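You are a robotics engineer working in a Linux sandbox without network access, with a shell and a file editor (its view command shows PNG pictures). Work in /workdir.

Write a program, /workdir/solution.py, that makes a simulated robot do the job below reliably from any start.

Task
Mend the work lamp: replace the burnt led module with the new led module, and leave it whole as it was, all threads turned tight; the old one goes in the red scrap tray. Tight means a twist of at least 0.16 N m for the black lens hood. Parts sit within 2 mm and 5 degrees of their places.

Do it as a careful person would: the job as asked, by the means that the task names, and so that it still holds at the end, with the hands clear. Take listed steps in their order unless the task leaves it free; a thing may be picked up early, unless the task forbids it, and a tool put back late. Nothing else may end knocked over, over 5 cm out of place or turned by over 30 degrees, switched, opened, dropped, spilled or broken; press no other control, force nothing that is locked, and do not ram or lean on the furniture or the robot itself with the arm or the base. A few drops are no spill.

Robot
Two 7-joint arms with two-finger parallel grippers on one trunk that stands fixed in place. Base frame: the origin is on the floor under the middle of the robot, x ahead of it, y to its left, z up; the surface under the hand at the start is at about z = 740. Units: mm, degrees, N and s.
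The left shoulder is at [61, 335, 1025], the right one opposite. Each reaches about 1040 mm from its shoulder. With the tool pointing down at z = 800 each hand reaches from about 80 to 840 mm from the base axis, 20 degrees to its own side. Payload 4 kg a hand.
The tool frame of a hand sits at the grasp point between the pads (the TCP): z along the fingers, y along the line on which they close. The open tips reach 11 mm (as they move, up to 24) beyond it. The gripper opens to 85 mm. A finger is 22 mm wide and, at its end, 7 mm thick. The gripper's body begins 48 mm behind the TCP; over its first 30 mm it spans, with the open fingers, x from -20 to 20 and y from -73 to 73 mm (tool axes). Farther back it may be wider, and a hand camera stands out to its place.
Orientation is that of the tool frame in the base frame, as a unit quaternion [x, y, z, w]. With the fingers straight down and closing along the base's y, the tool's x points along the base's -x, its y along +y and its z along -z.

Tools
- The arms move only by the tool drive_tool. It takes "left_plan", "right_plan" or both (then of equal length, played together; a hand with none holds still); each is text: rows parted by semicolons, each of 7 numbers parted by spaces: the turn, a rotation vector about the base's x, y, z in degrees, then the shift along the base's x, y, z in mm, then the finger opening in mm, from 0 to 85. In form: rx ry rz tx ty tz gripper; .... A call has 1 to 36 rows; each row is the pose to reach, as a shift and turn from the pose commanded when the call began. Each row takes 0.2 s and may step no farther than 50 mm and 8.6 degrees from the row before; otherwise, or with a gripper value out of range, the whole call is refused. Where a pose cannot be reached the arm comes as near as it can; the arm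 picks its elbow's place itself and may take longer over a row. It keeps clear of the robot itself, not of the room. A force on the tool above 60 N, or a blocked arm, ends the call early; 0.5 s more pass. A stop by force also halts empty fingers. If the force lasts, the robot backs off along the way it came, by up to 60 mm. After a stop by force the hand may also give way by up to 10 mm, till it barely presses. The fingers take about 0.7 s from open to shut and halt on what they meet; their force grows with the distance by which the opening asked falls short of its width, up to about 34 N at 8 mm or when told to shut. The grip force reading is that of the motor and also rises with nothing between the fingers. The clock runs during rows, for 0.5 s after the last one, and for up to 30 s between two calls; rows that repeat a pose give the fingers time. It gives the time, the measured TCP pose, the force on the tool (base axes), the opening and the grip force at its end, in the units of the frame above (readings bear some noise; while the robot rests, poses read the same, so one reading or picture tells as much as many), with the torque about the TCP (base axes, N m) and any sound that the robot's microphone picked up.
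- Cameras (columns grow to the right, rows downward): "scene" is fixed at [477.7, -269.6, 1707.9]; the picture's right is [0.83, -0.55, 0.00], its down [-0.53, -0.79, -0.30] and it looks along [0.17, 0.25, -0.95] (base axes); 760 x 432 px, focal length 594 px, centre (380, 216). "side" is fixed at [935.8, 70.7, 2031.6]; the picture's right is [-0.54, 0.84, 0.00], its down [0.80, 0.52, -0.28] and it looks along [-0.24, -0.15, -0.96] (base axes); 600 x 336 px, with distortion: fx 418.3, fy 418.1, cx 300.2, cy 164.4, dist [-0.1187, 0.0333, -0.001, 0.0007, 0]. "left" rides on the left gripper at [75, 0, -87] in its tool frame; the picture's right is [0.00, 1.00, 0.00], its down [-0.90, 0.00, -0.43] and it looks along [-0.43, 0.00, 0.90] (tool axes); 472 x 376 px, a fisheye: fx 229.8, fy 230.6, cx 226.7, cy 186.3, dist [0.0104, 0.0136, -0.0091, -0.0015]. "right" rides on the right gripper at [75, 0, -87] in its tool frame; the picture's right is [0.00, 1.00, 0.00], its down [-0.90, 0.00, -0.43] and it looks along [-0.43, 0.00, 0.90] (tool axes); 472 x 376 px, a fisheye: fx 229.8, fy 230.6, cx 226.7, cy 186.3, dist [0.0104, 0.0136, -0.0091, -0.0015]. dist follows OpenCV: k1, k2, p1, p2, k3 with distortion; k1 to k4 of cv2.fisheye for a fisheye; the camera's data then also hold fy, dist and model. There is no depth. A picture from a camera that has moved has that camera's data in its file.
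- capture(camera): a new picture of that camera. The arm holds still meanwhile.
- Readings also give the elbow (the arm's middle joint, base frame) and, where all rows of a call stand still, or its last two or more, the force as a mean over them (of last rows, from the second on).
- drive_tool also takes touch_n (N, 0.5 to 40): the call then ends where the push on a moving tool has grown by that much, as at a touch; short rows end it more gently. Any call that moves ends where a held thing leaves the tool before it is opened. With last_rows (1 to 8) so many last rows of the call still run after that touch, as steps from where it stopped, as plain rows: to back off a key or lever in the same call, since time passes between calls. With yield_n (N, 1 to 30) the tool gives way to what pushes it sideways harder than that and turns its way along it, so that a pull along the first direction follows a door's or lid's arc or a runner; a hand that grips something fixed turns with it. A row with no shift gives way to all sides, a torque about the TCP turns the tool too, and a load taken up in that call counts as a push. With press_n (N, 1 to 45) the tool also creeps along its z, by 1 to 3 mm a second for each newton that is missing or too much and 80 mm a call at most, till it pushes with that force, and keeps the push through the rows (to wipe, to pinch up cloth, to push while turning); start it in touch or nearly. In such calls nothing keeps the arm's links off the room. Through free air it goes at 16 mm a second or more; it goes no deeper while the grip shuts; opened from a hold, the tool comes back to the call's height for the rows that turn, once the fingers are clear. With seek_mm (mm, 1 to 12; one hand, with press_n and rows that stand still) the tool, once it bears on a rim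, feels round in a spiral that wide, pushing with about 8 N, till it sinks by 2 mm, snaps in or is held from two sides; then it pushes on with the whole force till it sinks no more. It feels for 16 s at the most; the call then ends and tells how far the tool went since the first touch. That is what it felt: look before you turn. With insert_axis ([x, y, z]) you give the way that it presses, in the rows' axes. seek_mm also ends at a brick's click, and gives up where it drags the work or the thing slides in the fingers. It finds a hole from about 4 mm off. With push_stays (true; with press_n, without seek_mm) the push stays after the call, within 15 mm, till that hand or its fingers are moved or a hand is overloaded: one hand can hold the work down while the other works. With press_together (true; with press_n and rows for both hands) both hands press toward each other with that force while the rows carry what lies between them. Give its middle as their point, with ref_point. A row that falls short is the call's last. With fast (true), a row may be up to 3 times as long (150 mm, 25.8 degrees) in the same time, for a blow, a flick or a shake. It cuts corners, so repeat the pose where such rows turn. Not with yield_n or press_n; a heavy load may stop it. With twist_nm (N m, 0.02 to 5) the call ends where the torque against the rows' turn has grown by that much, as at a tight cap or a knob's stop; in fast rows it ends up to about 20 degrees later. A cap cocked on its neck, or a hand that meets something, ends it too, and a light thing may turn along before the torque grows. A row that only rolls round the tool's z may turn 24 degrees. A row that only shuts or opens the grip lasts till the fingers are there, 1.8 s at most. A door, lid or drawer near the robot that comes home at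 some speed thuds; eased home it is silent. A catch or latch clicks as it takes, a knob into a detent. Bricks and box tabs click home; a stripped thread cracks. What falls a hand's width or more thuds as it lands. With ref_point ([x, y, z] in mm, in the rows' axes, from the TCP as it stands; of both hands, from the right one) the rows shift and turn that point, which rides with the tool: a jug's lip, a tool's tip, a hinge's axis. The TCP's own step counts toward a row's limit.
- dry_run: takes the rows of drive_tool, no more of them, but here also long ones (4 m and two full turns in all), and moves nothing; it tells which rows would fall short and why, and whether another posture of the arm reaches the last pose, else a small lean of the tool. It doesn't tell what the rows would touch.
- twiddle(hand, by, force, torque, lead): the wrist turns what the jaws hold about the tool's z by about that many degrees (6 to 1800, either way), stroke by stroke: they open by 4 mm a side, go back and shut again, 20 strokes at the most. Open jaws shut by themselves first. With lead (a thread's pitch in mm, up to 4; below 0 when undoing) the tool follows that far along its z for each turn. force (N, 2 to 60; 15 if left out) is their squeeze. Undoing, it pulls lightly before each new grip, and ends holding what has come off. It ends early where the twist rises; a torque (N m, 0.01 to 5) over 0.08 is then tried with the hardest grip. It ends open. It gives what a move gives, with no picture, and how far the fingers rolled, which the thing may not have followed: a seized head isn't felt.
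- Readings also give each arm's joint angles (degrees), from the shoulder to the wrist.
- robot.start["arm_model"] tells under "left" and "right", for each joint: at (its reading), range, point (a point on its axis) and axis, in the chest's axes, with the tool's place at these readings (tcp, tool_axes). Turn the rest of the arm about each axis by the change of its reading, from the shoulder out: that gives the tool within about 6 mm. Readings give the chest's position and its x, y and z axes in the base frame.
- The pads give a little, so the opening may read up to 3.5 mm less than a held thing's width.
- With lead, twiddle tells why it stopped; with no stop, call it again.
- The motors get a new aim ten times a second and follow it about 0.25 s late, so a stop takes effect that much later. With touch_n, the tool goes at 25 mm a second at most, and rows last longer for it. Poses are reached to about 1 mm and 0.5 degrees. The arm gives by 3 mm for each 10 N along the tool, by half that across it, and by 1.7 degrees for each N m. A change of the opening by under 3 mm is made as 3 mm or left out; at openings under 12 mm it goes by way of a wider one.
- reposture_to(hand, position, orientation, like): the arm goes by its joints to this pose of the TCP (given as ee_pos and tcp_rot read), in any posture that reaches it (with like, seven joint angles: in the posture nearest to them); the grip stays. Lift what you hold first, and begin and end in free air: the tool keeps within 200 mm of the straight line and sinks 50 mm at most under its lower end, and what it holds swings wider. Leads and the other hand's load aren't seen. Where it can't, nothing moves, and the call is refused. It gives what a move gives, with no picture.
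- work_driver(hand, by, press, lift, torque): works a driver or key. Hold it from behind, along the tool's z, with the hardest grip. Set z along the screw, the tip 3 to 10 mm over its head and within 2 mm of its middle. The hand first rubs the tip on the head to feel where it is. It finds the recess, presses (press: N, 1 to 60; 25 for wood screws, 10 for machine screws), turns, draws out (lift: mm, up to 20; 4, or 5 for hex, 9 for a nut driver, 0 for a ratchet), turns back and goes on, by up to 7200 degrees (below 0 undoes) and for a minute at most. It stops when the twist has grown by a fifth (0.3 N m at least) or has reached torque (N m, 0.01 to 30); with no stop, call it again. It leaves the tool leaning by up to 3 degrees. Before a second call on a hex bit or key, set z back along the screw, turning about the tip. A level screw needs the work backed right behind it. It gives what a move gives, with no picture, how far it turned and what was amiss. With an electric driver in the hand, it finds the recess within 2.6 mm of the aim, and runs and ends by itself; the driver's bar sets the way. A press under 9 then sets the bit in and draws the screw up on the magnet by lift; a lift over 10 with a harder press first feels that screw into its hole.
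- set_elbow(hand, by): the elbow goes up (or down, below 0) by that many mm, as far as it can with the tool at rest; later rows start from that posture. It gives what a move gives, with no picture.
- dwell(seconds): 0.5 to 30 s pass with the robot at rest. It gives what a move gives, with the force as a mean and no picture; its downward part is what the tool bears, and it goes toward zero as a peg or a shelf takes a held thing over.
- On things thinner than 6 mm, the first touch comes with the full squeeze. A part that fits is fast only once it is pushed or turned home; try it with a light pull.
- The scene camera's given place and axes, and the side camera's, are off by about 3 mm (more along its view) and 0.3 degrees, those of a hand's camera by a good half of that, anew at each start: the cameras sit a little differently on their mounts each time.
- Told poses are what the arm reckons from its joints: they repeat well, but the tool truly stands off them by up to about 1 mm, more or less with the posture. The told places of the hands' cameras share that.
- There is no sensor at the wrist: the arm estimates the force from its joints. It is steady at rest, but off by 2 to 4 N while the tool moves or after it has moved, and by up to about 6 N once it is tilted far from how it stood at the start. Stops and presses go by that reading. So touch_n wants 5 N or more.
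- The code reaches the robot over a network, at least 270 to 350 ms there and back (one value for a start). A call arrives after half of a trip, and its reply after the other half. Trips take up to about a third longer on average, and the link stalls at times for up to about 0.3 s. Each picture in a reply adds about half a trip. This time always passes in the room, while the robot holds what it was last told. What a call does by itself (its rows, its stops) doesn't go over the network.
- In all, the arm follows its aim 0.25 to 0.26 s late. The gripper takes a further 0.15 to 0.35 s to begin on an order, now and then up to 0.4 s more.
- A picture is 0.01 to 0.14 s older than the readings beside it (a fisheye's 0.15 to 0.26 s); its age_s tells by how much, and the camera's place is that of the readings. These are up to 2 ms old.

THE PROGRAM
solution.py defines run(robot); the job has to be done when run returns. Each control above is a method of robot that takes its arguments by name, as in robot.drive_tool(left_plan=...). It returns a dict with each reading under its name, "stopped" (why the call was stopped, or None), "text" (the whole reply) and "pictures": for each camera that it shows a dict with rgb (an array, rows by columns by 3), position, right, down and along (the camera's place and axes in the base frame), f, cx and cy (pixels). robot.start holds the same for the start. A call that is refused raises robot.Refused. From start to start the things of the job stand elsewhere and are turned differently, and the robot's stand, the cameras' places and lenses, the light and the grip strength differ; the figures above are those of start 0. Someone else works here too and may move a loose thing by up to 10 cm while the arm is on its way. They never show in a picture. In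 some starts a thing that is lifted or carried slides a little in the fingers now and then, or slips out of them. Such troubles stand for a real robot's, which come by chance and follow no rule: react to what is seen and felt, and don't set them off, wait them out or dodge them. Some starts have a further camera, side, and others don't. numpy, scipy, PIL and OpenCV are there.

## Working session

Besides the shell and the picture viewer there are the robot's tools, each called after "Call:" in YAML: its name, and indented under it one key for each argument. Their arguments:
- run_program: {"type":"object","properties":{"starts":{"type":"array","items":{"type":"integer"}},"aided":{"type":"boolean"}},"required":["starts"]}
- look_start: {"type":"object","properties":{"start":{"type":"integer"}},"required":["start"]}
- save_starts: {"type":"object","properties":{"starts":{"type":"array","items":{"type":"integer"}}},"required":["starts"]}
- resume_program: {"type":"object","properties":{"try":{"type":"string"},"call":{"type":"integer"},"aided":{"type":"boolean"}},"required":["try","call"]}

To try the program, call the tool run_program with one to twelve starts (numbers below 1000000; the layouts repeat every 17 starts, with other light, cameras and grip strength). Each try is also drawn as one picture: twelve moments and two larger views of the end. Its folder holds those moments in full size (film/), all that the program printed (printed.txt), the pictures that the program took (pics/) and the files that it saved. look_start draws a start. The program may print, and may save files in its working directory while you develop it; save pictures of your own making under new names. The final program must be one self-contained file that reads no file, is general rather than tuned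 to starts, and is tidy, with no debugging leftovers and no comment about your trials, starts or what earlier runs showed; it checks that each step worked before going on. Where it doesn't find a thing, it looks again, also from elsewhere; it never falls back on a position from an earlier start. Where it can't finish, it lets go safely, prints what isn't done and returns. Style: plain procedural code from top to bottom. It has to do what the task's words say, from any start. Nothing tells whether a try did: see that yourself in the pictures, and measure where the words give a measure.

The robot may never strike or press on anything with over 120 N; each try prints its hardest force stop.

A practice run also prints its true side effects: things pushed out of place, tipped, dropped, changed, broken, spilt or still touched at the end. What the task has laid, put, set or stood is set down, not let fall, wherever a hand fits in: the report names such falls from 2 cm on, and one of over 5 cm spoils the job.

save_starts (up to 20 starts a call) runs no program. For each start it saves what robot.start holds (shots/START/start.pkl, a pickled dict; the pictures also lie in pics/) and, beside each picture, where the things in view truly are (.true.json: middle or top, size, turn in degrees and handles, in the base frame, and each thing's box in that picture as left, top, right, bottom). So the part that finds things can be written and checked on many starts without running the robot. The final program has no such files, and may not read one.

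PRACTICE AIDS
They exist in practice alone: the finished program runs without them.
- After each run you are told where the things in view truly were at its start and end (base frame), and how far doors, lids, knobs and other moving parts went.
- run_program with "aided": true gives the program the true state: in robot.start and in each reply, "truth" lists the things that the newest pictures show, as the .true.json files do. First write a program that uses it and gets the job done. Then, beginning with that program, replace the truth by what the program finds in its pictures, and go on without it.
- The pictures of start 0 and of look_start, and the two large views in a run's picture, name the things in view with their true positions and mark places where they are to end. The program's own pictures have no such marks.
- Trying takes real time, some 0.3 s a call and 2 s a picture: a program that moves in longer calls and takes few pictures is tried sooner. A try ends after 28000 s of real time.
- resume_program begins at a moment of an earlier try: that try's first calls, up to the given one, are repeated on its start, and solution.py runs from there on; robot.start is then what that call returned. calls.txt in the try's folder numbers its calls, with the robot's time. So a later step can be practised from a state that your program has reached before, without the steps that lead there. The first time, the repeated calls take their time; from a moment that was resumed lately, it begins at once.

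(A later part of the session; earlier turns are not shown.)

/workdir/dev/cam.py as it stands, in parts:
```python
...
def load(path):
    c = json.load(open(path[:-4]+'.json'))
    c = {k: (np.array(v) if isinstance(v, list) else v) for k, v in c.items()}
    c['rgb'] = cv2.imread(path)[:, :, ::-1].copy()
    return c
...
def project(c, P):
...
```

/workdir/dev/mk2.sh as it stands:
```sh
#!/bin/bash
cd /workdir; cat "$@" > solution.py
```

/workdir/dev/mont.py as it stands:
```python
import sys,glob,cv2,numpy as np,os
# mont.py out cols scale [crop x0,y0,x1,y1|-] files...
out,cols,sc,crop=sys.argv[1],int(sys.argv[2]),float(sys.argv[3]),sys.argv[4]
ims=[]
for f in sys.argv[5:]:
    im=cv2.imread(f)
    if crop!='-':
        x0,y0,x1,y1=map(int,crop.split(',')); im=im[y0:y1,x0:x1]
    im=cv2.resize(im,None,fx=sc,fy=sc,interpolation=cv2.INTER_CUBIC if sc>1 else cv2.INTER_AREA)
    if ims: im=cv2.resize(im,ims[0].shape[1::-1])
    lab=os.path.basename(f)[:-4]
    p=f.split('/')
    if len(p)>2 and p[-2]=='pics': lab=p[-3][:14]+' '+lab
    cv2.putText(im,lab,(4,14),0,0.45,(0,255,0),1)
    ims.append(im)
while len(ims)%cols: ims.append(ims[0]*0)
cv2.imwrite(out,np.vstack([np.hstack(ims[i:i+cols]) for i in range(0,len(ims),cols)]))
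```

Call:
run_program:
  starts: [0,1,2,3,4,5,6,7,8]
  aided: true

```text
start 0: the program ran to its end; ended at 62 s after 34 calls; force stops 0; side effects: none; picture: runs/020_start0/film.png
truly, at the start (base frame, mm): yellow lamp body middle [729.0, -153.0, 765.0], turned -62.0 degrees; reflector middle [745.0, -183.0, 797.0], turned -62.0 degrees; lens middle [745.0, -183.0, 818.0], turned -62.0 degrees; new led module middle [588.0, -144.0, 750.0], turned -157.0 degrees; black lens hood middle [745.0, -183.0, 801.0], turned -62.0 degrees; burnt led module middle [745.0, -183.0, 788.0], turned -62.0 degrees; scrap tray top [598.0, 127.0, 744.0], turned -103.0 degrees; red scrap tray middle [598.0, 127.0, 754.0], turned -103.0 degrees
truly, at the end (base frame, mm): yellow lamp body middle [729.0, -153.0, 765.0], turned -62.0 degrees; reflector middle [745.0, -183.0, 797.0], turned -62.0 degrees; lens middle [745.0, -183.0, 818.0], turned -62.0 degrees; new led module middle [588.0, -144.0, 750.0], turned -157.0 degrees; black lens hood middle [745.0, -183.0, 801.0], turned -62.0 degrees; burnt led module middle [745.0, -183.0, 788.0], turned -62.0 degrees; scrap tray top [598.0, 127.0, 744.0], turned -103.0 degrees; red scrap tray middle [598.0, 127.0, 754.0], turned -103.0 degrees
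left [-16.2, 11.7, -6.3, 100.4, 1.3, 67.8, 99.6]
right [31.1, 15.0, 53.7, 101.7, -13.1, 69.8, -63.7]
left [15.3, 36.7, -11.7, 62.1, 7.1, 82.0, 64.2]
right [42.2, 39.9, 46.4, 64.7, -27.6, 86.0, -91.3]
right lamp 118.0 [25.1, 64.6, 34.8, 35.0, -31.2, 85.7, -68.0]
right lamp 208.0 [22.1, 63.5, 22.4, 34.6, -19.9, 84.0, 18.4]
right lamp 298.0 [18.7, 62.8, 9.1, 34.9, -8.0, 82.4, 104.5]
right mod 169.92197707449677 [43.0, 44.9, 34.1, 92.5, -30.2, 52.0, -7.8]
left mod 107.73172289334356 [36.5, 60.4, -7.5, 50.2, 7.0, 69.7, 29.5]

start 1: the program ran to its end; ended at 81 s after 43 calls; force stops 0; side effects: none; picture: runs/020_start1/film.png
truly, at the start (base frame, mm): yellow lamp body middle [560.0, -172.0, 765.0], turned -69.0 degrees; reflector middle [572.0, -204.0, 797.0], turned -69.0 degrees; lens middle [572.0, -204.0, 818.0], turned -69.0 degrees; new led module middle [299.0, -96.0, 750.0], turned 73.0 degrees; black lens hood middle [572.0, -204.0, 801.0], turned -69.0 degrees; burnt led module middle [572.0, -204.0, 788.0], turned -69.0 degrees; scrap tray top [390.0, 67.0, 744.0], turned -54.0 degrees; red scrap tray middle [390.0, 67.0, 754.0], turned -54.0 degrees; work lamp leaflet middle [774.0, -204.0, 873.0], turned -101.0 degrees
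truly, at the end (base frame, mm): yellow lamp body middle [560.0, -172.0, 765.0], turned -69.0 degrees; reflector middle [572.0, -204.0, 797.0], turned -69.0 degrees; lens middle [572.0, -204.0, 818.0], turned -69.0 degrees; new led module middle [299.0, -96.0, 750.0], turned 73.0 degrees; black lens hood middle [572.0, -204.0, 801.0], turned -69.0 degrees; burnt led module middle [572.0, -204.0, 788.0], turned -69.0 degrees; scrap tray top [390.0, 67.0, 744.0], turned -54.0 degrees; red scrap tray middle [390.0, 67.0, 754.0], turned -54.0 degrees; work lamp leaflet middle [774.0, -204.0, 873.0], turned -101.0 degrees; returns carton middle [815.0, 320.0, 795.0], turned -84.0 degrees
left [-5.4, 11.6, 7.1, 100.4, -1.8, 68.3, 102.9]
right [24.7, 13.5, 44.6, 101.6, -10.3, 69.0, -67.2]
left [21.7, 36.0, 1.6, 62.4, -1.0, 81.9, 69.7]
right [38.2, 37.7, 36.9, 65.0, -21.8, 83.8, -95.1]
right lamp 111.0 [37.1, 41.0, 29.8, 86.3, -22.4, 58.7, -70.9]
right lamp 201.0 [23.8, 38.8, 6.8, 85.7, -4.9, 55.7, 5.2]
right lamp 291.0 [9.2, 40.5, -17.8, 85.0, 13.9, 56.7, 80.4]
right mod 195.12011676220993 [51.3, 22.3, 1.6, 134.7, -1.3, 22.9, -33.7]
left lamp 111.0 [45.2, 63.7, 3.3, 32.8, -2.7, 83.5, 25.6]
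left lamp 201.0 [48.2, 63.9, 15.8, 33.1, -14.3, 84.0, -60.6]
left lamp 291.0 [51.7, 64.8, 30.3, 33.5, -27.4, 85.7, -146.7]
left mod 88.90766318357626 [47.6, 36.0, -13.3, 106.2, 12.6, 39.2, 22.7]

start 2: the program ran to its end; ended at 83 s after 38 calls; force stops 0; side effects: none; picture: runs/020_start2/film.png
truly, at the start (base frame, mm): yellow lamp body middle [510.0, -70.0, 765.0], turned -174.0 degrees; reflector middle [476.0, -73.0, 797.0], turned -174.0 degrees; lens middle [476.0, -73.0, 818.0], turned -174.0 degrees; new led module middle [663.0, -284.0, 750.0], turned -154.0 degrees; black lens hood middle [476.0, -73.0, 801.0], turned -174.0 degrees; burnt led module middle [476.0, -73.0, 788.0], turned -174.0 degrees; scrap tray top [697.0, 29.0, 744.0], turned -124.0 degrees; red scrap tray middle [697.0, 29.0, 754.0], turned -124.0 degrees; work lamp leaflet middle [821.0, -357.0, 873.0], turned -96.0 degrees
truly, at the end (base frame, mm): yellow lamp body middle [510.0, -70.0, 765.0], turned -174.0 degrees; reflector middle [476.0, -73.0, 797.0], turned -174.0 degrees; lens middle [476.0, -73.0, 818.0], turned -174.0 degrees; new led module middle [663.0, -284.0, 750.0], turned -154.0 degrees; black lens hood middle [476.0, -73.0, 801.0], turned -174.0 degrees; burnt led module middle [476.0, -73.0, 788.0], turned -174.0 degrees; scrap tray top [697.0, 29.0, 744.0], turned -124.0 degrees; work lamp leaflet middle [821.0, -357.0, 873.0], turned -96.0 degrees
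left [-15.8, 12.0, -5.9, 99.9, 1.2, 68.4, 99.5]
right [-25.2, 12.5, -17.4, 99.9, 3.8, 68.2, -83.1]
left [15.5, 36.7, -11.3, 62.0, 7.1, 82.1, 64.3]
right [8.9, 37.0, -21.9, 63.3, 13.0, 81.9, -118.3]
right lamp 366.0 [-3.0, 61.0, -71.0, 80.9, 57.9, 78.2, 116.4]
right lamp 96.0 [24.0, 41.0, -8.6, 82.0, 6.6, 57.4, -118.2]
right lamp 186.0 [11.2, 45.0, -32.4, 81.6, 25.9, 60.9, -42.5]
right mod 154.84239872636522 [-5.5, 48.9, -23.3, 80.6, 21.2, 55.0, -48.3]
left lamp 6.0 [28.7, 53.2, -26.3, 61.0, 22.1, 70.1, 121.0]
left lamp 96.0 [37.2, 50.9, -6.6, 61.1, 5.4, 68.4, 40.8]
left lamp 186.0 [47.0, 50.7, 15.3, 62.1, -12.9, 68.7, -38.3]

start 3: the program ran to its end; ended at 73 s after 38 calls; force stops 0; side effects: none; picture: runs/020_start3/film.png
truly, at the start (base frame, mm): yellow lamp body middle [555.0, -85.0, 765.0], turned -113.0 degrees; reflector middle [542.0, -117.0, 797.0], turned -113.0 degrees; lens middle [542.0, -117.0, 818.0], turned -113.0 degrees; new led module middle [421.0, -361.0, 750.0], turned 148.0 degrees; black lens hood middle [542.0, -117.0, 801.0], turned -113.0 degrees; burnt led module middle [542.0, -117.0, 788.0], turned -113.0 degrees; scrap tray top [448.0, 121.0, 744.0], turned -94.0 degrees; red scrap tray middle [448.0, 121.0, 754.0], turned -94.0 degrees; work lamp leaflet middle [766.0, -286.0, 873.0], turned -91.0 degrees
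truly, at the end (base frame, mm): yellow lamp body middle [555.0, -85.0, 765.0], turned -113.0 degrees; reflector middle [542.0, -117.0, 797.0], turned -113.0 degrees; lens middle [542.0, -117.0, 818.0], turned -113.0 degrees; new led module middle [421.0, -361.0, 750.0], turned 148.0 degrees; black lens hood middle [542.0, -117.0, 801.0], turned -113.0 degrees; burnt led module middle [542.0, -117.0, 788.0], turned -113.0 degrees; scrap tray top [448.0, 121.0, 744.0], turned -94.0 degrees; red scrap tray middle [448.0, 121.0, 754.0], turned -94.0 degrees; work lamp leaflet middle [766.0, -286.0, 873.0], turned -91.0 degrees
truly, parts that move: light switch rocker turns from -7 (shut) to 7 (open) degrees: 7 at the start, 7 to 7 on the way, 7 at the end
left [-27.0, 12.7, -19.8, 99.9, 4.7, 68.1, 95.8]
right [32.7, 15.4, 55.8, 101.8, -13.7, 69.8, -63.4]
left [10.5, 38.0, -22.0, 61.6, 13.7, 82.9, 60.0]
right [42.7, 40.5, 48.1, 64.5, -28.8, 86.7, -90.8]
right lamp 67.0 [51.4, 50.8, 48.3, 75.9, -38.1, 70.0, -114.0]
right lamp 157.0 [41.5, 46.0, 26.8, 75.1, -21.1, 64.3, -35.9]
right lamp 247.0 [30.2, 43.9, 4.6, 75.5, -3.1, 60.4, 41.3]
right mod 145.8691437667236 [21.5, 26.2, 27.9, 130.3, -25.1, 28.7, -8.2]
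left lamp 67.0 [29.1, 56.6, -24.1, 52.8, 20.7, 74.1, 64.3]
left lamp 157.0 [36.3, 54.5, -4.8, 53.5, 4.1, 72.2, -17.5]
left lamp 246.99999999999997 [44.0, 54.3, 14.7, 54.2, -12.5, 72.7, -98.7]

start 4: the program ran to its end; ended at 85 s after 44 calls; force stops 0; side effects: none; picture: runs/020_start4/film.png
truly, at the start (base frame, mm): yellow lamp body middle [604.0, -98.0, 765.0], turned -74.0 degrees; reflector middle [613.0, -130.0, 797.0], turned -74.0 degrees; lens middle [613.0, -130.0, 818.0], turned -74.0 degrees; new led module middle [686.0, 50.0, 750.0], turned -156.0 degrees; black lens hood middle [613.0, -130.0, 801.0], turned -74.0 degrees; burnt led module middle [613.0, -130.0, 788.0], turned -74.0 degrees; scrap tray top [670.0, 302.0, 744.0], turned -119.0 degrees; red scrap tray middle [670.0, 302.0, 754.0], turned -119.0 degrees
truly, at the end (base frame, mm): yellow lamp body middle [604.0, -98.0, 765.0], turned -74.0 degrees; reflector middle [613.0, -130.0, 797.0], turned -74.0 degrees; lens middle [613.0, -130.0, 818.0], turned -74.0 degrees; new led module middle [686.0, 50.0, 750.0], turned -156.0 degrees; black lens hood middle [613.0, -130.0, 801.0], turned -74.0 degrees; burnt led module middle [613.0, -130.0, 788.0], turned -74.0 degrees; scrap tray top [670.0, 302.0, 744.0], turned -119.0 degrees; red scrap tray middle [670.0, 302.0, 754.0], turned -119.0 degrees
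left [-24.5, 12.5, -16.5, 99.8, 3.6, 68.1, 96.9]
right [-20.1, 12.1, -11.0, 100.0, 2.3, 68.0, -81.7]
left [11.1, 37.2, -19.7, 62.4, 11.8, 82.1, 61.4]
right [12.5, 36.5, -15.0, 63.1, 9.0, 81.7, -116.1]
right lamp 106.0 [17.1, 48.8, -16.1, 67.4, 13.1, 65.5, -107.6]
right lamp 196.0 [7.9, 53.0, -37.2, 66.8, 30.8, 69.6, -28.1]
right lamp 286.0 [1.5, 59.5, -56.5, 66.4, 47.4, 76.6, 52.9]
right mod 181.63306930368316 [23.5, 68.1, -36.2, 40.7, 33.8, 78.2, -44.9]
left lamp 106.0 [33.0, 61.5, -14.1, 39.2, 12.6, 80.3, 32.2]
left lamp 196.0 [37.6, 60.8, 1.9, 39.4, -1.7, 80.0, -52.6]
left lamp 286.0 [42.4, 60.7, 17.8, 40.6, -15.7, 80.1, -136.9]
left mod 125.48701419333071 [17.7, 56.8, -8.6, 58.5, 8.0, 65.1, 28.9]

start 5: the program ran to its end; ended at 67 s after 35 calls; force stops 0; side effects: none; picture: runs/020_start5/film.png
truly, at the start (base frame, mm): yellow lamp body middle [652.0, 99.0, 765.0], turned -118.0 degrees; reflector middle [636.0, 69.0, 797.0], turned -118.0 degrees; lens middle [636.0, 69.0, 818.0], turned -118.0 degrees; new led module middle [555.0, -129.0, 750.0], turned 168.0 degrees; black lens hood middle [636.0, 69.0, 801.0], turned -118.0 degrees; burnt led module middle [636.0, 69.0, 788.0], turned -118.0 degrees; scrap tray top [596.0, 261.0, 744.0], turned -93.0 degrees; red scrap tray middle [596.0, 261.0, 754.0], turned -93.0 degrees
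truly, at the end (base frame, mm): yellow lamp body middle [652.0, 99.0, 765.0], turned -118.0 degrees; reflector middle [636.0, 69.0, 797.0], turned -118.0 degrees; lens middle [636.0, 69.0, 818.0], turned -118.0 degrees; new led module middle [555.0, -129.0, 750.0], turned 168.0 degrees; black lens hood middle [636.0, 69.0, 801.0], turned -118.0 degrees; burnt led module middle [636.0, 69.0, 788.0], turned -118.0 degrees; scrap tray top [596.0, 261.0, 744.0], turned -93.0 degrees; red scrap tray middle [596.0, 261.0, 754.0], turned -93.0 degrees
left [-37.4, 14.5, -33.4, 99.3, 8.6, 68.8, 91.8]
right [-0.3, 11.6, 13.1, 100.6, -3.0, 68.2, -75.8]
left [6.2, 39.5, -31.5, 61.6, 19.6, 84.0, 56.5]
right [23.4, 35.1, 7.2, 63.8, -4.4, 81.3, -106.9]
right mod 172.63633398452652 [19.8, 39.7, -8.6, 96.7, 7.5, 44.2, -39.2]
left lamp 62.0 [7.5, 57.5, -31.9, 53.6, 27.6, 75.0, 84.3]
left lamp 152.0 [13.9, 54.9, -14.1, 53.7, 12.0, 72.8, 2.1]
left lamp 241.99999999999997 [21.7, 53.6, 5.9, 55.0, -5.3, 71.4, -78.5]
left mod 106.79364493526373 [31.4, 56.8, -20.0, 61.2, 18.4, 65.0, 22.4]

start 6: the program ran to its end; ended at 62 s after 28 calls; force stops 0; side effects: none; picture: runs/020_start6/film.png
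truly, at the start (base frame, mm): yellow lamp body middle [612.0, -67.0, 765.0], turned -135.0 degrees; reflector middle [588.0, -91.0, 797.0], turned -135.0 degrees; lens middle [588.0, -91.0, 818.0], turned -135.0 degrees; new led module middle [770.0, -78.0, 750.0], turned -117.0 degrees; black lens hood middle [588.0, -91.0, 801.0], turned -135.0 degrees; scrap tray top [574.0, 179.0, 744.0], turned -124.0 degrees; red scrap tray middle [574.0, 179.0, 754.0], turned -124.0 degrees
truly, at the end (base frame, mm): yellow lamp body middle [612.0, -67.0, 765.0], turned -135.0 degrees; reflector middle [588.0, -91.0, 797.0], turned -135.0 degrees; lens middle [588.0, -91.0, 818.0], turned -135.0 degrees; new led module middle [770.0, -78.0, 750.0], turned -117.0 degrees; black lens hood middle [588.0, -91.0, 801.0], turned -135.0 degrees; burnt led module middle [588.0, -91.0, 788.0], turned -135.0 degrees; scrap tray top [574.0, 179.0, 744.0], turned -124.0 degrees; red scrap tray middle [574.0, 179.0, 754.0], turned -124.0 degrees
left [-21.8, 12.2, -13.3, 100.0, 3.0, 68.0, 97.7]
right [-17.8, 11.9, -8.4, 100.1, 1.9, 68.0, -81.3]
left [12.6, 37.2, -17.2, 62.1, 10.5, 82.1, 62.0]
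right [12.7, 36.5, -15.0, 62.9, 9.2, 81.9, -116.1]
right lamp 135.0 [17.7, 54.6, -20.7, 56.1, 17.8, 72.1, -80.5]
right lamp 225.0 [11.2, 58.0, -38.6, 56.2, 33.3, 75.3, 1.1]
left lamp 45.0 [28.2, 64.4, -23.1, 34.8, 20.8, 83.4, 93.9]
left lamp 135.0 [31.6, 62.8, -8.6, 35.5, 7.7, 82.0, 8.3]
left lamp 225.0 [35.6, 62.4, 6.4, 36.0, -5.7, 81.9, -76.7]

start 7: the program ran to its end; ended at 72 s after 36 calls; force stops 0; side effects: none; picture: runs/020_start7/film.png
truly, at the start (base frame, mm): yellow lamp body middle [459.0, -69.0, 765.0], turned -85.0 degrees; reflector middle [462.0, -102.0, 797.0], turned -85.0 degrees; lens middle [462.0, -102.0, 818.0], turned -85.0 degrees; new led module middle [659.0, -335.0, 750.0], turned -30.0 degrees; black lens hood middle [462.0, -102.0, 801.0], turned -85.0 degrees; burnt led module middle [462.0, -102.0, 788.0], turned -85.0 degrees; scrap tray top [692.0, 63.0, 744.0], turned -28.0 degrees; red scrap tray middle [692.0, 63.0, 754.0], turned -28.0 degrees; work lamp leaflet middle [844.0, -293.0, 873.0], turned -96.0 degrees
truly, at the end (base frame, mm): yellow lamp body middle [459.0, -69.0, 765.0], turned -85.0 degrees; reflector middle [462.0, -102.0, 797.0], turned -85.0 degrees; lens middle [462.0, -102.0, 818.0], turned -85.0 degrees; new led module middle [659.0, -335.0, 750.0], turned -30.0 degrees; black lens hood middle [462.0, -102.0, 801.0], turned -85.0 degrees; burnt led module middle [462.0, -102.0, 788.0], turned -85.0 degrees; scrap tray top [692.0, 63.0, 744.0], turned -28.0 degrees
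left [-7.0, 11.6, 4.8, 100.4, -1.0, 68.2, 101.7]
right [26.4, 14.1, 47.1, 101.3, -11.1, 69.6, -66.3]
left [21.0, 36.2, -0.2, 62.1, 0.3, 82.1, 68.7]
right [39.0, 38.2, 39.1, 64.6, -23.1, 84.7, -94.0]
right lamp 95.0 [56.3, 37.7, 33.6, 94.4, -24.1, 55.5, -99.2]
right lamp 185.0 [40.9, 34.9, 8.9, 93.5, -6.3, 52.3, -24.6]
right lamp 275.0 [25.8, 35.8, -14.5, 93.4, 10.8, 52.0, 50.7]
right mod 150.0 [11.9, 46.2, 16.8, 82.8, -15.3, 53.5, -20.9]
left lamp 95.0 [41.9, 42.1, -3.1, 79.1, 2.4, 59.1, 39.8]
left lamp 185.0 [54.9, 42.6, 20.4, 80.3, -16.1, 59.9, -36.6]
left lamp 275.0 [66.6, 46.9, 43.0, 80.7, -33.3, 65.3, -113.8]

start 8: the program ran to its end; ended at 68 s after 35 calls; force stops 0; side effects: none; picture: runs/020_start8/film.png
truly, at the start (base frame, mm): yellow lamp body middle [564.0, -126.0, 765.0], turned -108.0 degrees; reflector middle [553.0, -159.0, 797.0], turned -108.0 degrees; lens middle [553.0, -159.0, 818.0], turned -108.0 degrees; new led module middle [670.0, -136.0, 750.0], turned -138.0 degrees; black lens hood middle [553.0, -159.0, 801.0], turned -108.0 degrees; burnt led module middle [553.0, -159.0, 788.0], turned -108.0 degrees; scrap tray top [718.0, 100.0, 744.0], turned -117.0 degrees; red scrap tray middle [718.0, 100.0, 754.0], turned -117.0 degrees
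truly, at the end (base frame, mm): yellow lamp body middle [564.0, -126.0, 765.0], turned -108.0 degrees; reflector middle [553.0, -159.0, 797.0], turned -108.0 degrees; lens middle [553.0, -159.0, 818.0], turned -108.0 degrees; new led module middle [670.0, -136.0, 750.0], turned -138.0 degrees; black lens hood middle [553.0, -159.0, 801.0], turned -108.0 degrees; burnt led module middle [553.0, -159.0, 788.0], turned -108.0 degrees; scrap tray top [718.0, 100.0, 744.0], turned -117.0 degrees
left [-7.3, 11.4, 4.8, 100.5, -1.4, 68.1, 102.2]
right [18.3, 12.6, 36.0, 101.2, -7.8, 68.8, -70.0]
left [20.8, 35.8, -0.3, 62.7, 0.1, 81.4, 68.9]
right [34.8, 36.8, 29.4, 64.3, -17.0, 83.1, -98.4]
right lamp 72.0 [39.7, 45.0, 30.2, 78.4, -23.9, 62.9, -113.9]
right lamp 162.0 [27.7, 42.6, 7.4, 77.9, -5.6, 59.9, -37.2]
right lamp 252.0 [15.1, 44.0, -15.6, 77.3, 12.7, 60.4, 39.0]
right mod 168.09558983272572 [22.6, 46.8, 4.1, 70.2, -3.2, 63.0, -30.0]
left lamp 72.0 [39.0, 60.2, -4.9, 41.1, 4.3, 79.0, 65.7]
left lamp 162.0 [44.3, 59.9, 12.4, 41.7, -10.9, 79.2, -18.1]
left lamp 252.0 [49.1, 60.5, 27.3, 43.1, -23.9, 80.1, -102.7]
```

```bash
cd /workdir; sed -i 's/; print([^;]*angles.\])//g' dev/c1.py; grep -c print dev/c1.py; dev/mk2.sh src/a_head.py src/b_motion.py dev/c1.py; ls runs/020_start1 runs/020_start1/pics; python dev/mont.py dev/m.png 4 1 - $(ls runs/020_start4/pics/*.png | grep -v 000_ | head -16)
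```

```text
1
runs/020_start1:
calls.txt
film
film.png
pics
printed.txt
solution.py

runs/020_start1/pics:
000_left.json
000_left.png
000_right.json
000_right.png
000_scene.json
000_scene.png
000_side.json
000_side.png
002_left.json
002_left.png
005_right.json
005_right.png
007_left.json
007_left.png
011_right.json
011_right.png
016_right.json
016_right.png
019_right.json
019_right.png
021_right.json
021_right.png
026_right.json
026_right.png
030_right.json
030_right.png
037_left.json
037_left.png
039_left.json
039_left.png
042_left.json
042_left.png
048_left.json
048_left.png
052_left.json
052_left.png
```

View /workdir/dev/m.png

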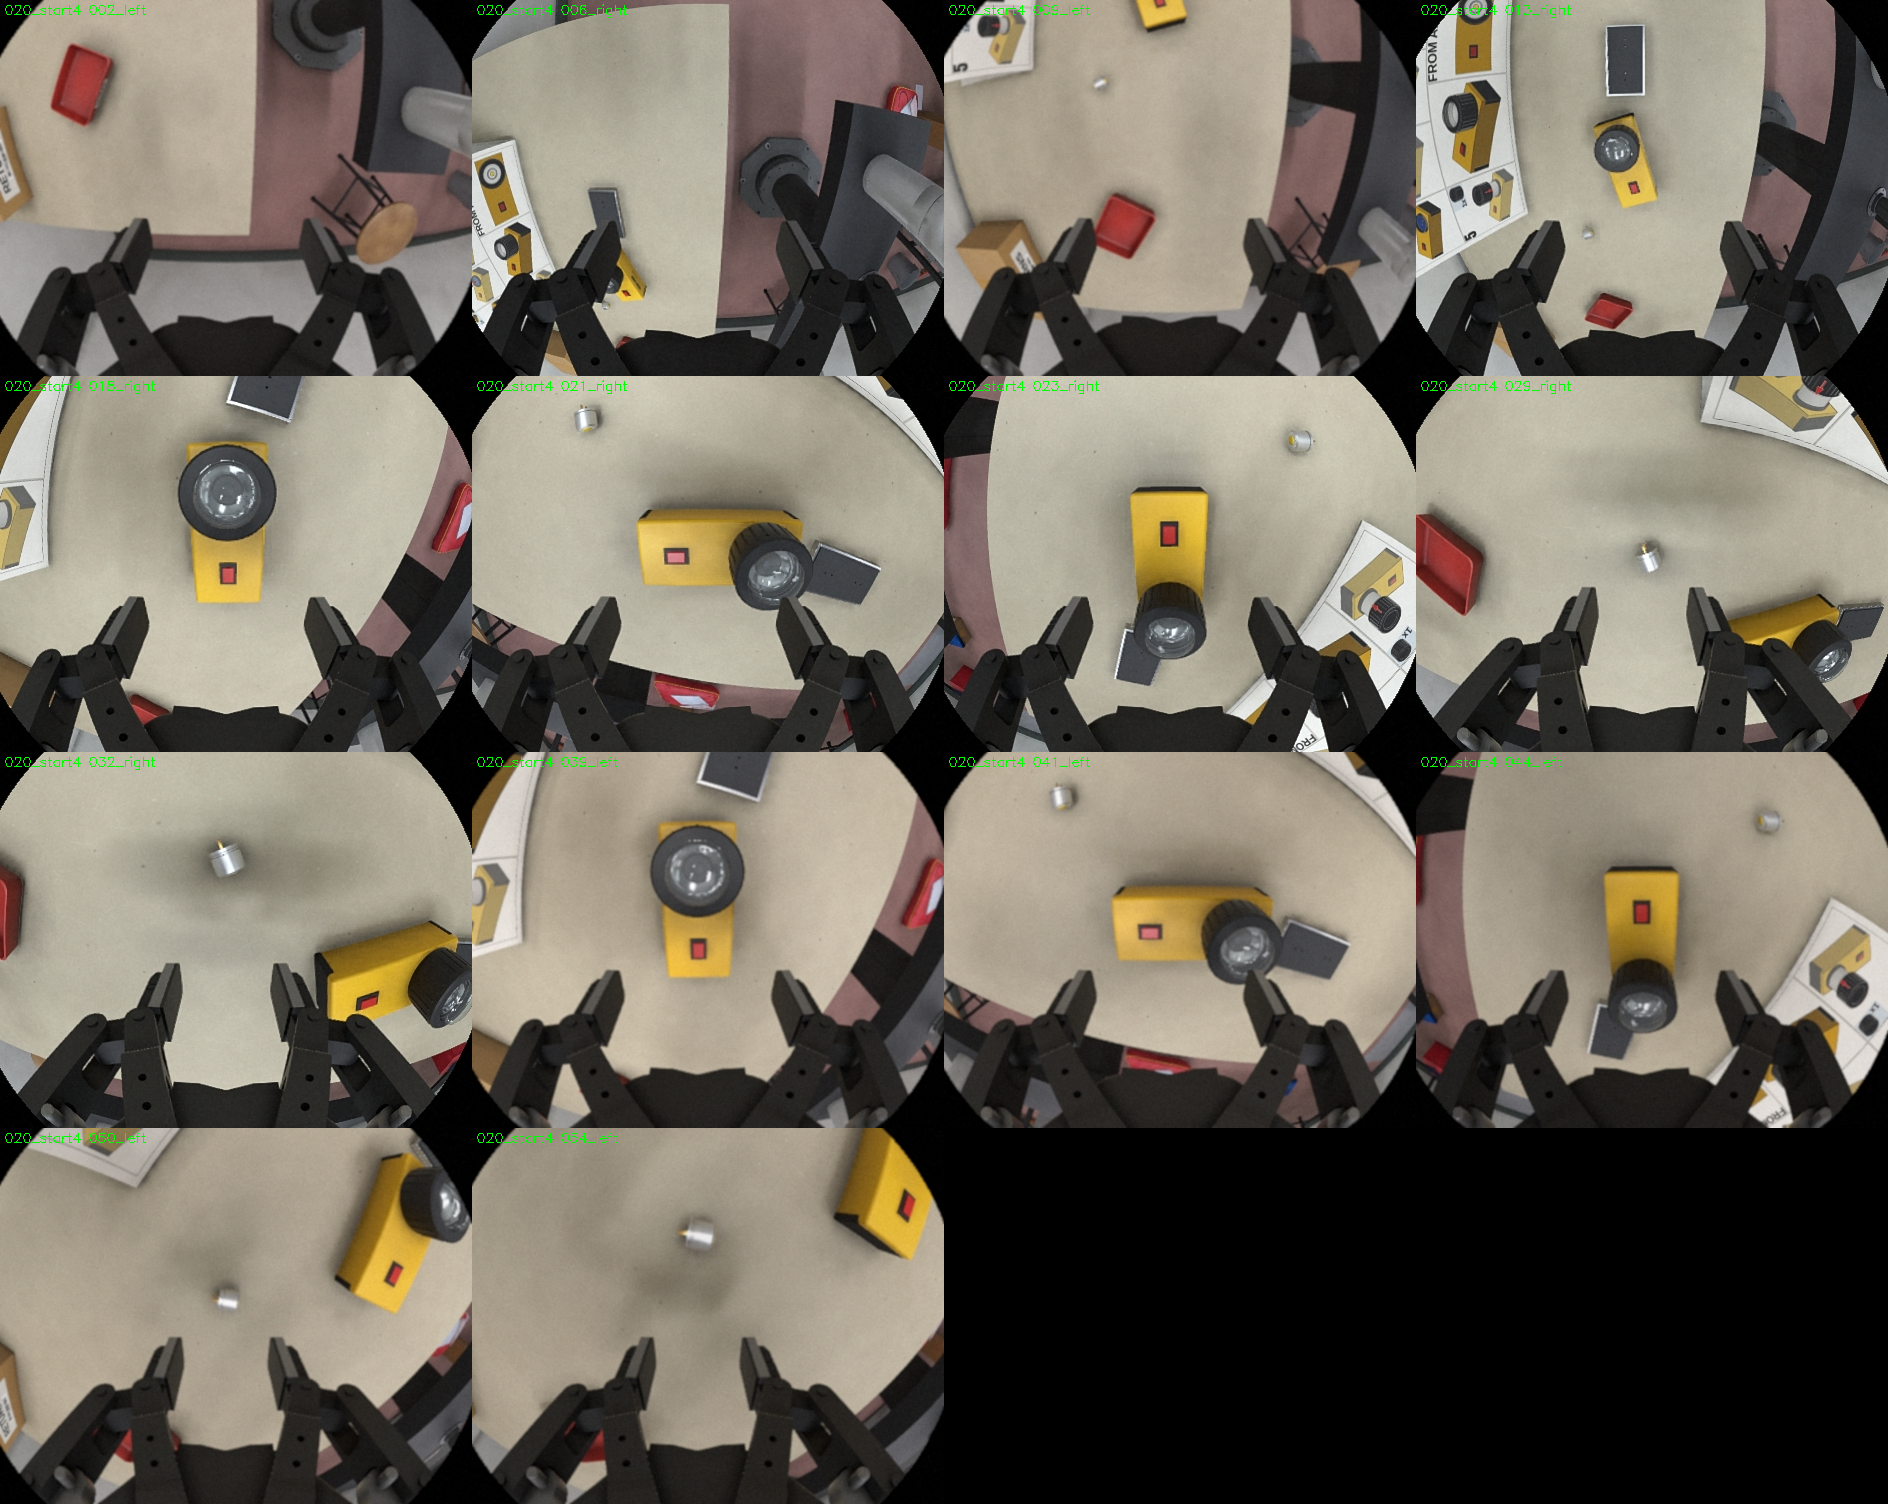

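Call:
run_program:
  starts: [9,10,11,13,14,15,16]
  aided: true

```text
start 9: the program ran to its end; ended at 77 s after 38 calls; force stops 0; side effects: none; picture: runs/021_start9/film.png
truly, at the start (base frame, mm): yellow lamp body middle [572.0, 31.0, 765.0], turned -79.0 degrees; reflector middle [578.0, -3.0, 797.0], turned -79.0 degrees; lens middle [578.0, -3.0, 818.0], turned -79.0 degrees; new led module middle [723.0, 22.0, 750.0], turned 34.0 degrees; black lens hood middle [578.0, -3.0, 801.0], turned -79.0 degrees; burnt led module middle [578.0, -3.0, 788.0], turned -79.0 degrees; scrap tray top [732.0, 173.0, 744.0], turned -70.0 degrees; red scrap tray middle [732.0, 173.0, 754.0], turned -70.0 degrees
truly, at the end (base frame, mm): yellow lamp body middle [572.0, 31.0, 765.0], turned -79.0 degrees; reflector middle [578.0, -3.0, 797.0], turned -79.0 degrees; lens middle [578.0, -3.0, 818.0], turned -79.0 degrees; new led module middle [723.0, 22.0, 750.0], turned 34.0 degrees; black lens hood middle [578.0, -3.0, 801.0], turned -79.0 degrees; burnt led module middle [578.0, -3.0, 788.0], turned -79.0 degrees; scrap tray top [732.0, 173.0, 744.0], turned -70.0 degrees

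start 10: the program ran to its end; ended at 76 s after 43 calls; force stops 0; side effects: none; picture: runs/021_start10/film.png
truly, at the start (base frame, mm): yellow lamp body middle [563.0, -55.0, 765.0], turned -119.0 degrees; reflector middle [547.0, -84.0, 797.0], turned -119.0 degrees; lens middle [547.0, -84.0, 818.0], turned -119.0 degrees; new led module middle [443.0, -204.0, 750.0], turned -113.0 degrees; black lens hood middle [547.0, -84.0, 801.0], turned -119.0 degrees; burnt led module middle [547.0, -84.0, 788.0], turned -119.0 degrees; scrap tray top [549.0, 209.0, 744.0], turned -102.0 degrees; red scrap tray middle [549.0, 209.0, 754.0], turned -102.0 degrees
truly, at the end (base frame, mm): yellow lamp body middle [563.0, -55.0, 765.0], turned -119.0 degrees; reflector middle [547.0, -84.0, 797.0], turned -119.0 degrees; lens middle [547.0, -84.0, 818.0], turned -119.0 degrees; new led module middle [443.0, -204.0, 750.0], turned -113.0 degrees; black lens hood middle [547.0, -84.0, 801.0], turned -119.0 degrees; burnt led module middle [547.0, -84.0, 788.0], turned -119.0 degrees; scrap tray top [549.0, 209.0, 744.0], turned -102.0 degrees; red scrap tray middle [549.0, 209.0, 754.0], turned -102.0 degrees

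start 11: the program ran to its end; ended at 62 s after 31 calls; force stops 0; side effects: none; picture: runs/021_start11/film.png
truly, at the start (base frame, mm): yellow lamp body middle [671.0, 91.0, 765.0], turned -117.0 degrees; reflector middle [656.0, 60.0, 797.0], turned -117.0 degrees; lens middle [656.0, 60.0, 818.0], turned -117.0 degrees; new led module middle [622.0, 196.0, 750.0], turned 57.0 degrees; black lens hood middle [656.0, 60.0, 801.0], turned -117.0 degrees; burnt led module middle [656.0, 60.0, 788.0], turned -117.0 degrees; scrap tray top [481.0, 251.0, 744.0], turned -59.0 degrees; red scrap tray middle [481.0, 251.0, 754.0], turned -59.0 degrees; work lamp leaflet middle [884.0, -137.0, 873.0], turned -90.0 degrees
truly, at the end (base frame, mm): yellow lamp body middle [671.0, 91.0, 765.0], turned -117.0 degrees; reflector middle [656.0, 60.0, 797.0], turned -117.0 degrees; lens middle [656.0, 60.0, 818.0], turned -117.0 degrees; new led module middle [622.0, 196.0, 750.0], turned 57.0 degrees; black lens hood middle [656.0, 60.0, 801.0], turned -117.0 degrees; burnt led module middle [656.0, 60.0, 788.0], turned -117.0 degrees; scrap tray top [481.0, 251.0, 744.0], turned -59.0 degrees; red scrap tray middle [481.0, 251.0, 754.0], turned -59.0 degrees

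start 13: the program ran to its end; ended at 54 s after 27 calls; force stops 0; side effects: none; picture: runs/021_start13/film.png
truly, at the start (base frame, mm): yellow lamp body middle [725.0, -82.0, 765.0], turned -105.0 degrees; reflector middle [716.0, -115.0, 797.0], turned -105.0 degrees; lens middle [716.0, -115.0, 818.0], turned -105.0 degrees; new led module middle [581.0, 30.0, 750.0], turned -37.0 degrees; black lens hood middle [716.0, -115.0, 801.0], turned -105.0 degrees; burnt led module middle [716.0, -115.0, 788.0], turned -105.0 degrees; scrap tray top [622.0, 166.0, 744.0], turned -64.0 degrees; red scrap tray middle [622.0, 166.0, 754.0], turned -64.0 degrees
truly, at the end (base frame, mm): yellow lamp body middle [725.0, -82.0, 765.0], turned -105.0 degrees; reflector middle [716.0, -115.0, 797.0], turned -105.0 degrees; lens middle [716.0, -115.0, 818.0], turned -105.0 degrees; new led module middle [581.0, 30.0, 750.0], turned -37.0 degrees; black lens hood middle [716.0, -115.0, 801.0], turned -105.0 degrees; burnt led module middle [716.0, -115.0, 788.0], turned -105.0 degrees; scrap tray top [622.0, 166.0, 744.0], turned -64.0 degrees; red scrap tray middle [622.0, 166.0, 754.0], turned -64.0 degrees

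start 14: the program ran to its end; ended at 55 s after 28 calls; force stops 0; side effects: none; picture: runs/021_start14/film.png
truly, at the start (base frame, mm): yellow lamp body middle [626.0, -148.0, 765.0], turned -102.0 degrees; reflector middle [618.0, -182.0, 797.0], turned -102.0 degrees; lens middle [618.0, -182.0, 818.0], turned -102.0 degrees; new led module middle [663.0, -304.0, 750.0], turned 154.0 degrees; black lens hood middle [618.0, -182.0, 801.0], turned -102.0 degrees; burnt led module middle [618.0, -182.0, 788.0], turned -102.0 degrees; scrap tray top [712.0, 146.0, 744.0], turned -51.0 degrees; work lamp leaflet middle [874.0, -286.0, 873.0], turned -76.0 degrees; red scrap tray middle [712.0, 146.0, 754.0], turned -51.0 degrees
truly, at the end (base frame, mm): yellow lamp body middle [626.0, -148.0, 765.0], turned -102.0 degrees; reflector middle [618.0, -182.0, 797.0], turned -102.0 degrees; lens middle [618.0, -182.0, 818.0], turned -102.0 degrees; new led module middle [663.0, -304.0, 750.0], turned 154.0 degrees; black lens hood middle [618.0, -182.0, 801.0], turned -102.0 degrees; burnt led module middle [618.0, -182.0, 788.0], turned -102.0 degrees; scrap tray top [712.0, 146.0, 744.0], turned -51.0 degrees

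start 15: the program ran to its end; ended at 73 s after 37 calls; force stops 0; side effects: none; picture: runs/021_start15/film.png
truly, at the start (base frame, mm): yellow lamp body middle [529.0, -22.0, 765.0], turned -102.0 degrees; reflector middle [522.0, -56.0, 797.0], turned -102.0 degrees; lens middle [522.0, -56.0, 818.0], turned -102.0 degrees; new led module middle [631.0, -341.0, 750.0], turned 177.0 degrees; black lens hood middle [522.0, -56.0, 801.0], turned -102.0 degrees; burnt led module middle [522.0, -56.0, 788.0], turned -102.0 degrees; scrap tray top [561.0, 134.0, 744.0], turned -88.0 degrees; red scrap tray middle [561.0, 134.0, 754.0], turned -88.0 degrees; work lamp leaflet middle [815.0, -344.0, 873.0], turned -100.0 degrees; returns carton middle [865.0, 270.0, 795.0], turned -84.0 degrees
truly, at the end (base frame, mm): yellow lamp body middle [529.0, -22.0, 765.0], turned -102.0 degrees; reflector middle [522.0, -56.0, 797.0], turned -102.0 degrees; lens middle [522.0, -56.0, 818.0], turned -102.0 degrees; new led module middle [631.0, -341.0, 750.0], turned 177.0 degrees; black lens hood middle [522.0, -56.0, 801.0], turned -102.0 degrees; burnt led module middle [522.0, -56.0, 788.0], turned -102.0 degrees; scrap tray top [561.0, 134.0, 744.0], turned -88.0 degrees; red scrap tray middle [561.0, 134.0, 754.0], turned -88.0 degrees; work lamp leaflet middle [815.0, -344.0, 873.0], turned -100.0 degrees
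truly, parts that move: light switch rocker turns from -7 (shut) to 7 (open) degrees: 7 at the start, 7 to 7 on the way, 7 at the end

start 16: the program ran to its end; ended at 84 s after 43 calls; force stops 0; side effects: none; picture: runs/021_start16/film.png
truly, at the start (base frame, mm): yellow lamp body middle [597.0, 84.0, 765.0], turned -106.0 degrees; reflector middle [588.0, 52.0, 797.0], turned -106.0 degrees; lens middle [588.0, 52.0, 818.0], turned -106.0 degrees; new led module middle [501.0, -67.0, 750.0], turned 130.0 degrees; black lens hood middle [588.0, 52.0, 801.0], turned -106.0 degrees; burnt led module middle [588.0, 52.0, 788.0], turned -106.0 degrees; scrap tray top [502.0, 267.0, 744.0], turned -88.0 degrees; red scrap tray middle [502.0, 267.0, 754.0], turned -88.0 degrees; work lamp leaflet middle [777.0, 57.0, 873.0], turned -84.0 degrees
truly, at the end (base frame, mm): yellow lamp body middle [597.0, 84.0, 765.0], turned -106.0 degrees; reflector middle [588.0, 52.0, 797.0], turned -106.0 degrees; lens middle [588.0, 52.0, 818.0], turned -106.0 degrees; new led module middle [501.0, -67.0, 750.0], turned 130.0 degrees; black lens hood middle [588.0, 52.0, 801.0], turned -106.0 degrees; burnt led module middle [588.0, 52.0, 788.0], turned -106.0 degrees; scrap tray top [502.0, 267.0, 744.0], turned -88.0 degrees; red scrap tray middle [502.0, 267.0, 754.0], turned -88.0 degrees
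```

```bash
cd /workdir/dev; cat > data.py <<'E'
import glob, json, re, numpy as np, cv2
from cam import load
def truth(s):
    T={}
    for f in glob.glob(f'/workdir/shots/{s}/pics/*.true.json'):
        for t in json.load(open(f))['things']: T[t['name']]=t
    return T
def pics(s):
    d=glob.glob(f'/workdir/runs/02[01]_start{s}')[0]
    out=[]
    for f in sorted(glob.glob(d+'/pics/*.png')):
        if '/000_' in f: continue
        c=load(f); c['hand']=f[:-4].split('_')[-1]; c['file']=f; out.append(c)
    return out
STARTS=[s for s in range(17) if s!=12]
E
cat > p2.py <<'E'
from data import *
from cam import project
ims=[]
for c in [pics(4)[4],pics(4)[5],pics(4)[6],load('../runs/009_start12/pics/134_right.png')]:
    L=truth(4)['yellow lamp body'] if 'file' in c else dict(centre=[502,0],yaw=-90)
    a=np.radians(L['yaw']); U,V=np.meshgrid(np.arange(-85,85,.2),np.arange(-45,45,.2))
    P=np.stack([L['centre'][0]+U*np.cos(a)+V*np.sin(a),L['centre'][1]+U*np.sin(a)-V*np.cos(a),U*0+782],-1)
    uv=project(c,P).astype(np.float32); im=cv2.remap(c['rgb'],uv[...,0],uv[...,1],cv2.INTER_CUBIC)[...,::-1].copy()
    for u in range(-80,81,10): cv2.line(im,(int((u+85)*5),0),(int((u+85)*5),12),(255,0,0)); cv2.line(im,(int((u+85)*5),220),(int((u+85)*5),230),(255,255,0))
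    cv2.rectangle(im,(18*5,16*5),(152*5,74*5),(0,255,0),1); cv2.circle(im,(119*5,225),125,(0,255,0),1)
    ims.append(im)
cv2.imwrite('m.png',np.vstack([np.hstack(ims[:2]),np.hstack(ims[2:])]))
E
python p2.py
```

```text
(no output)
```

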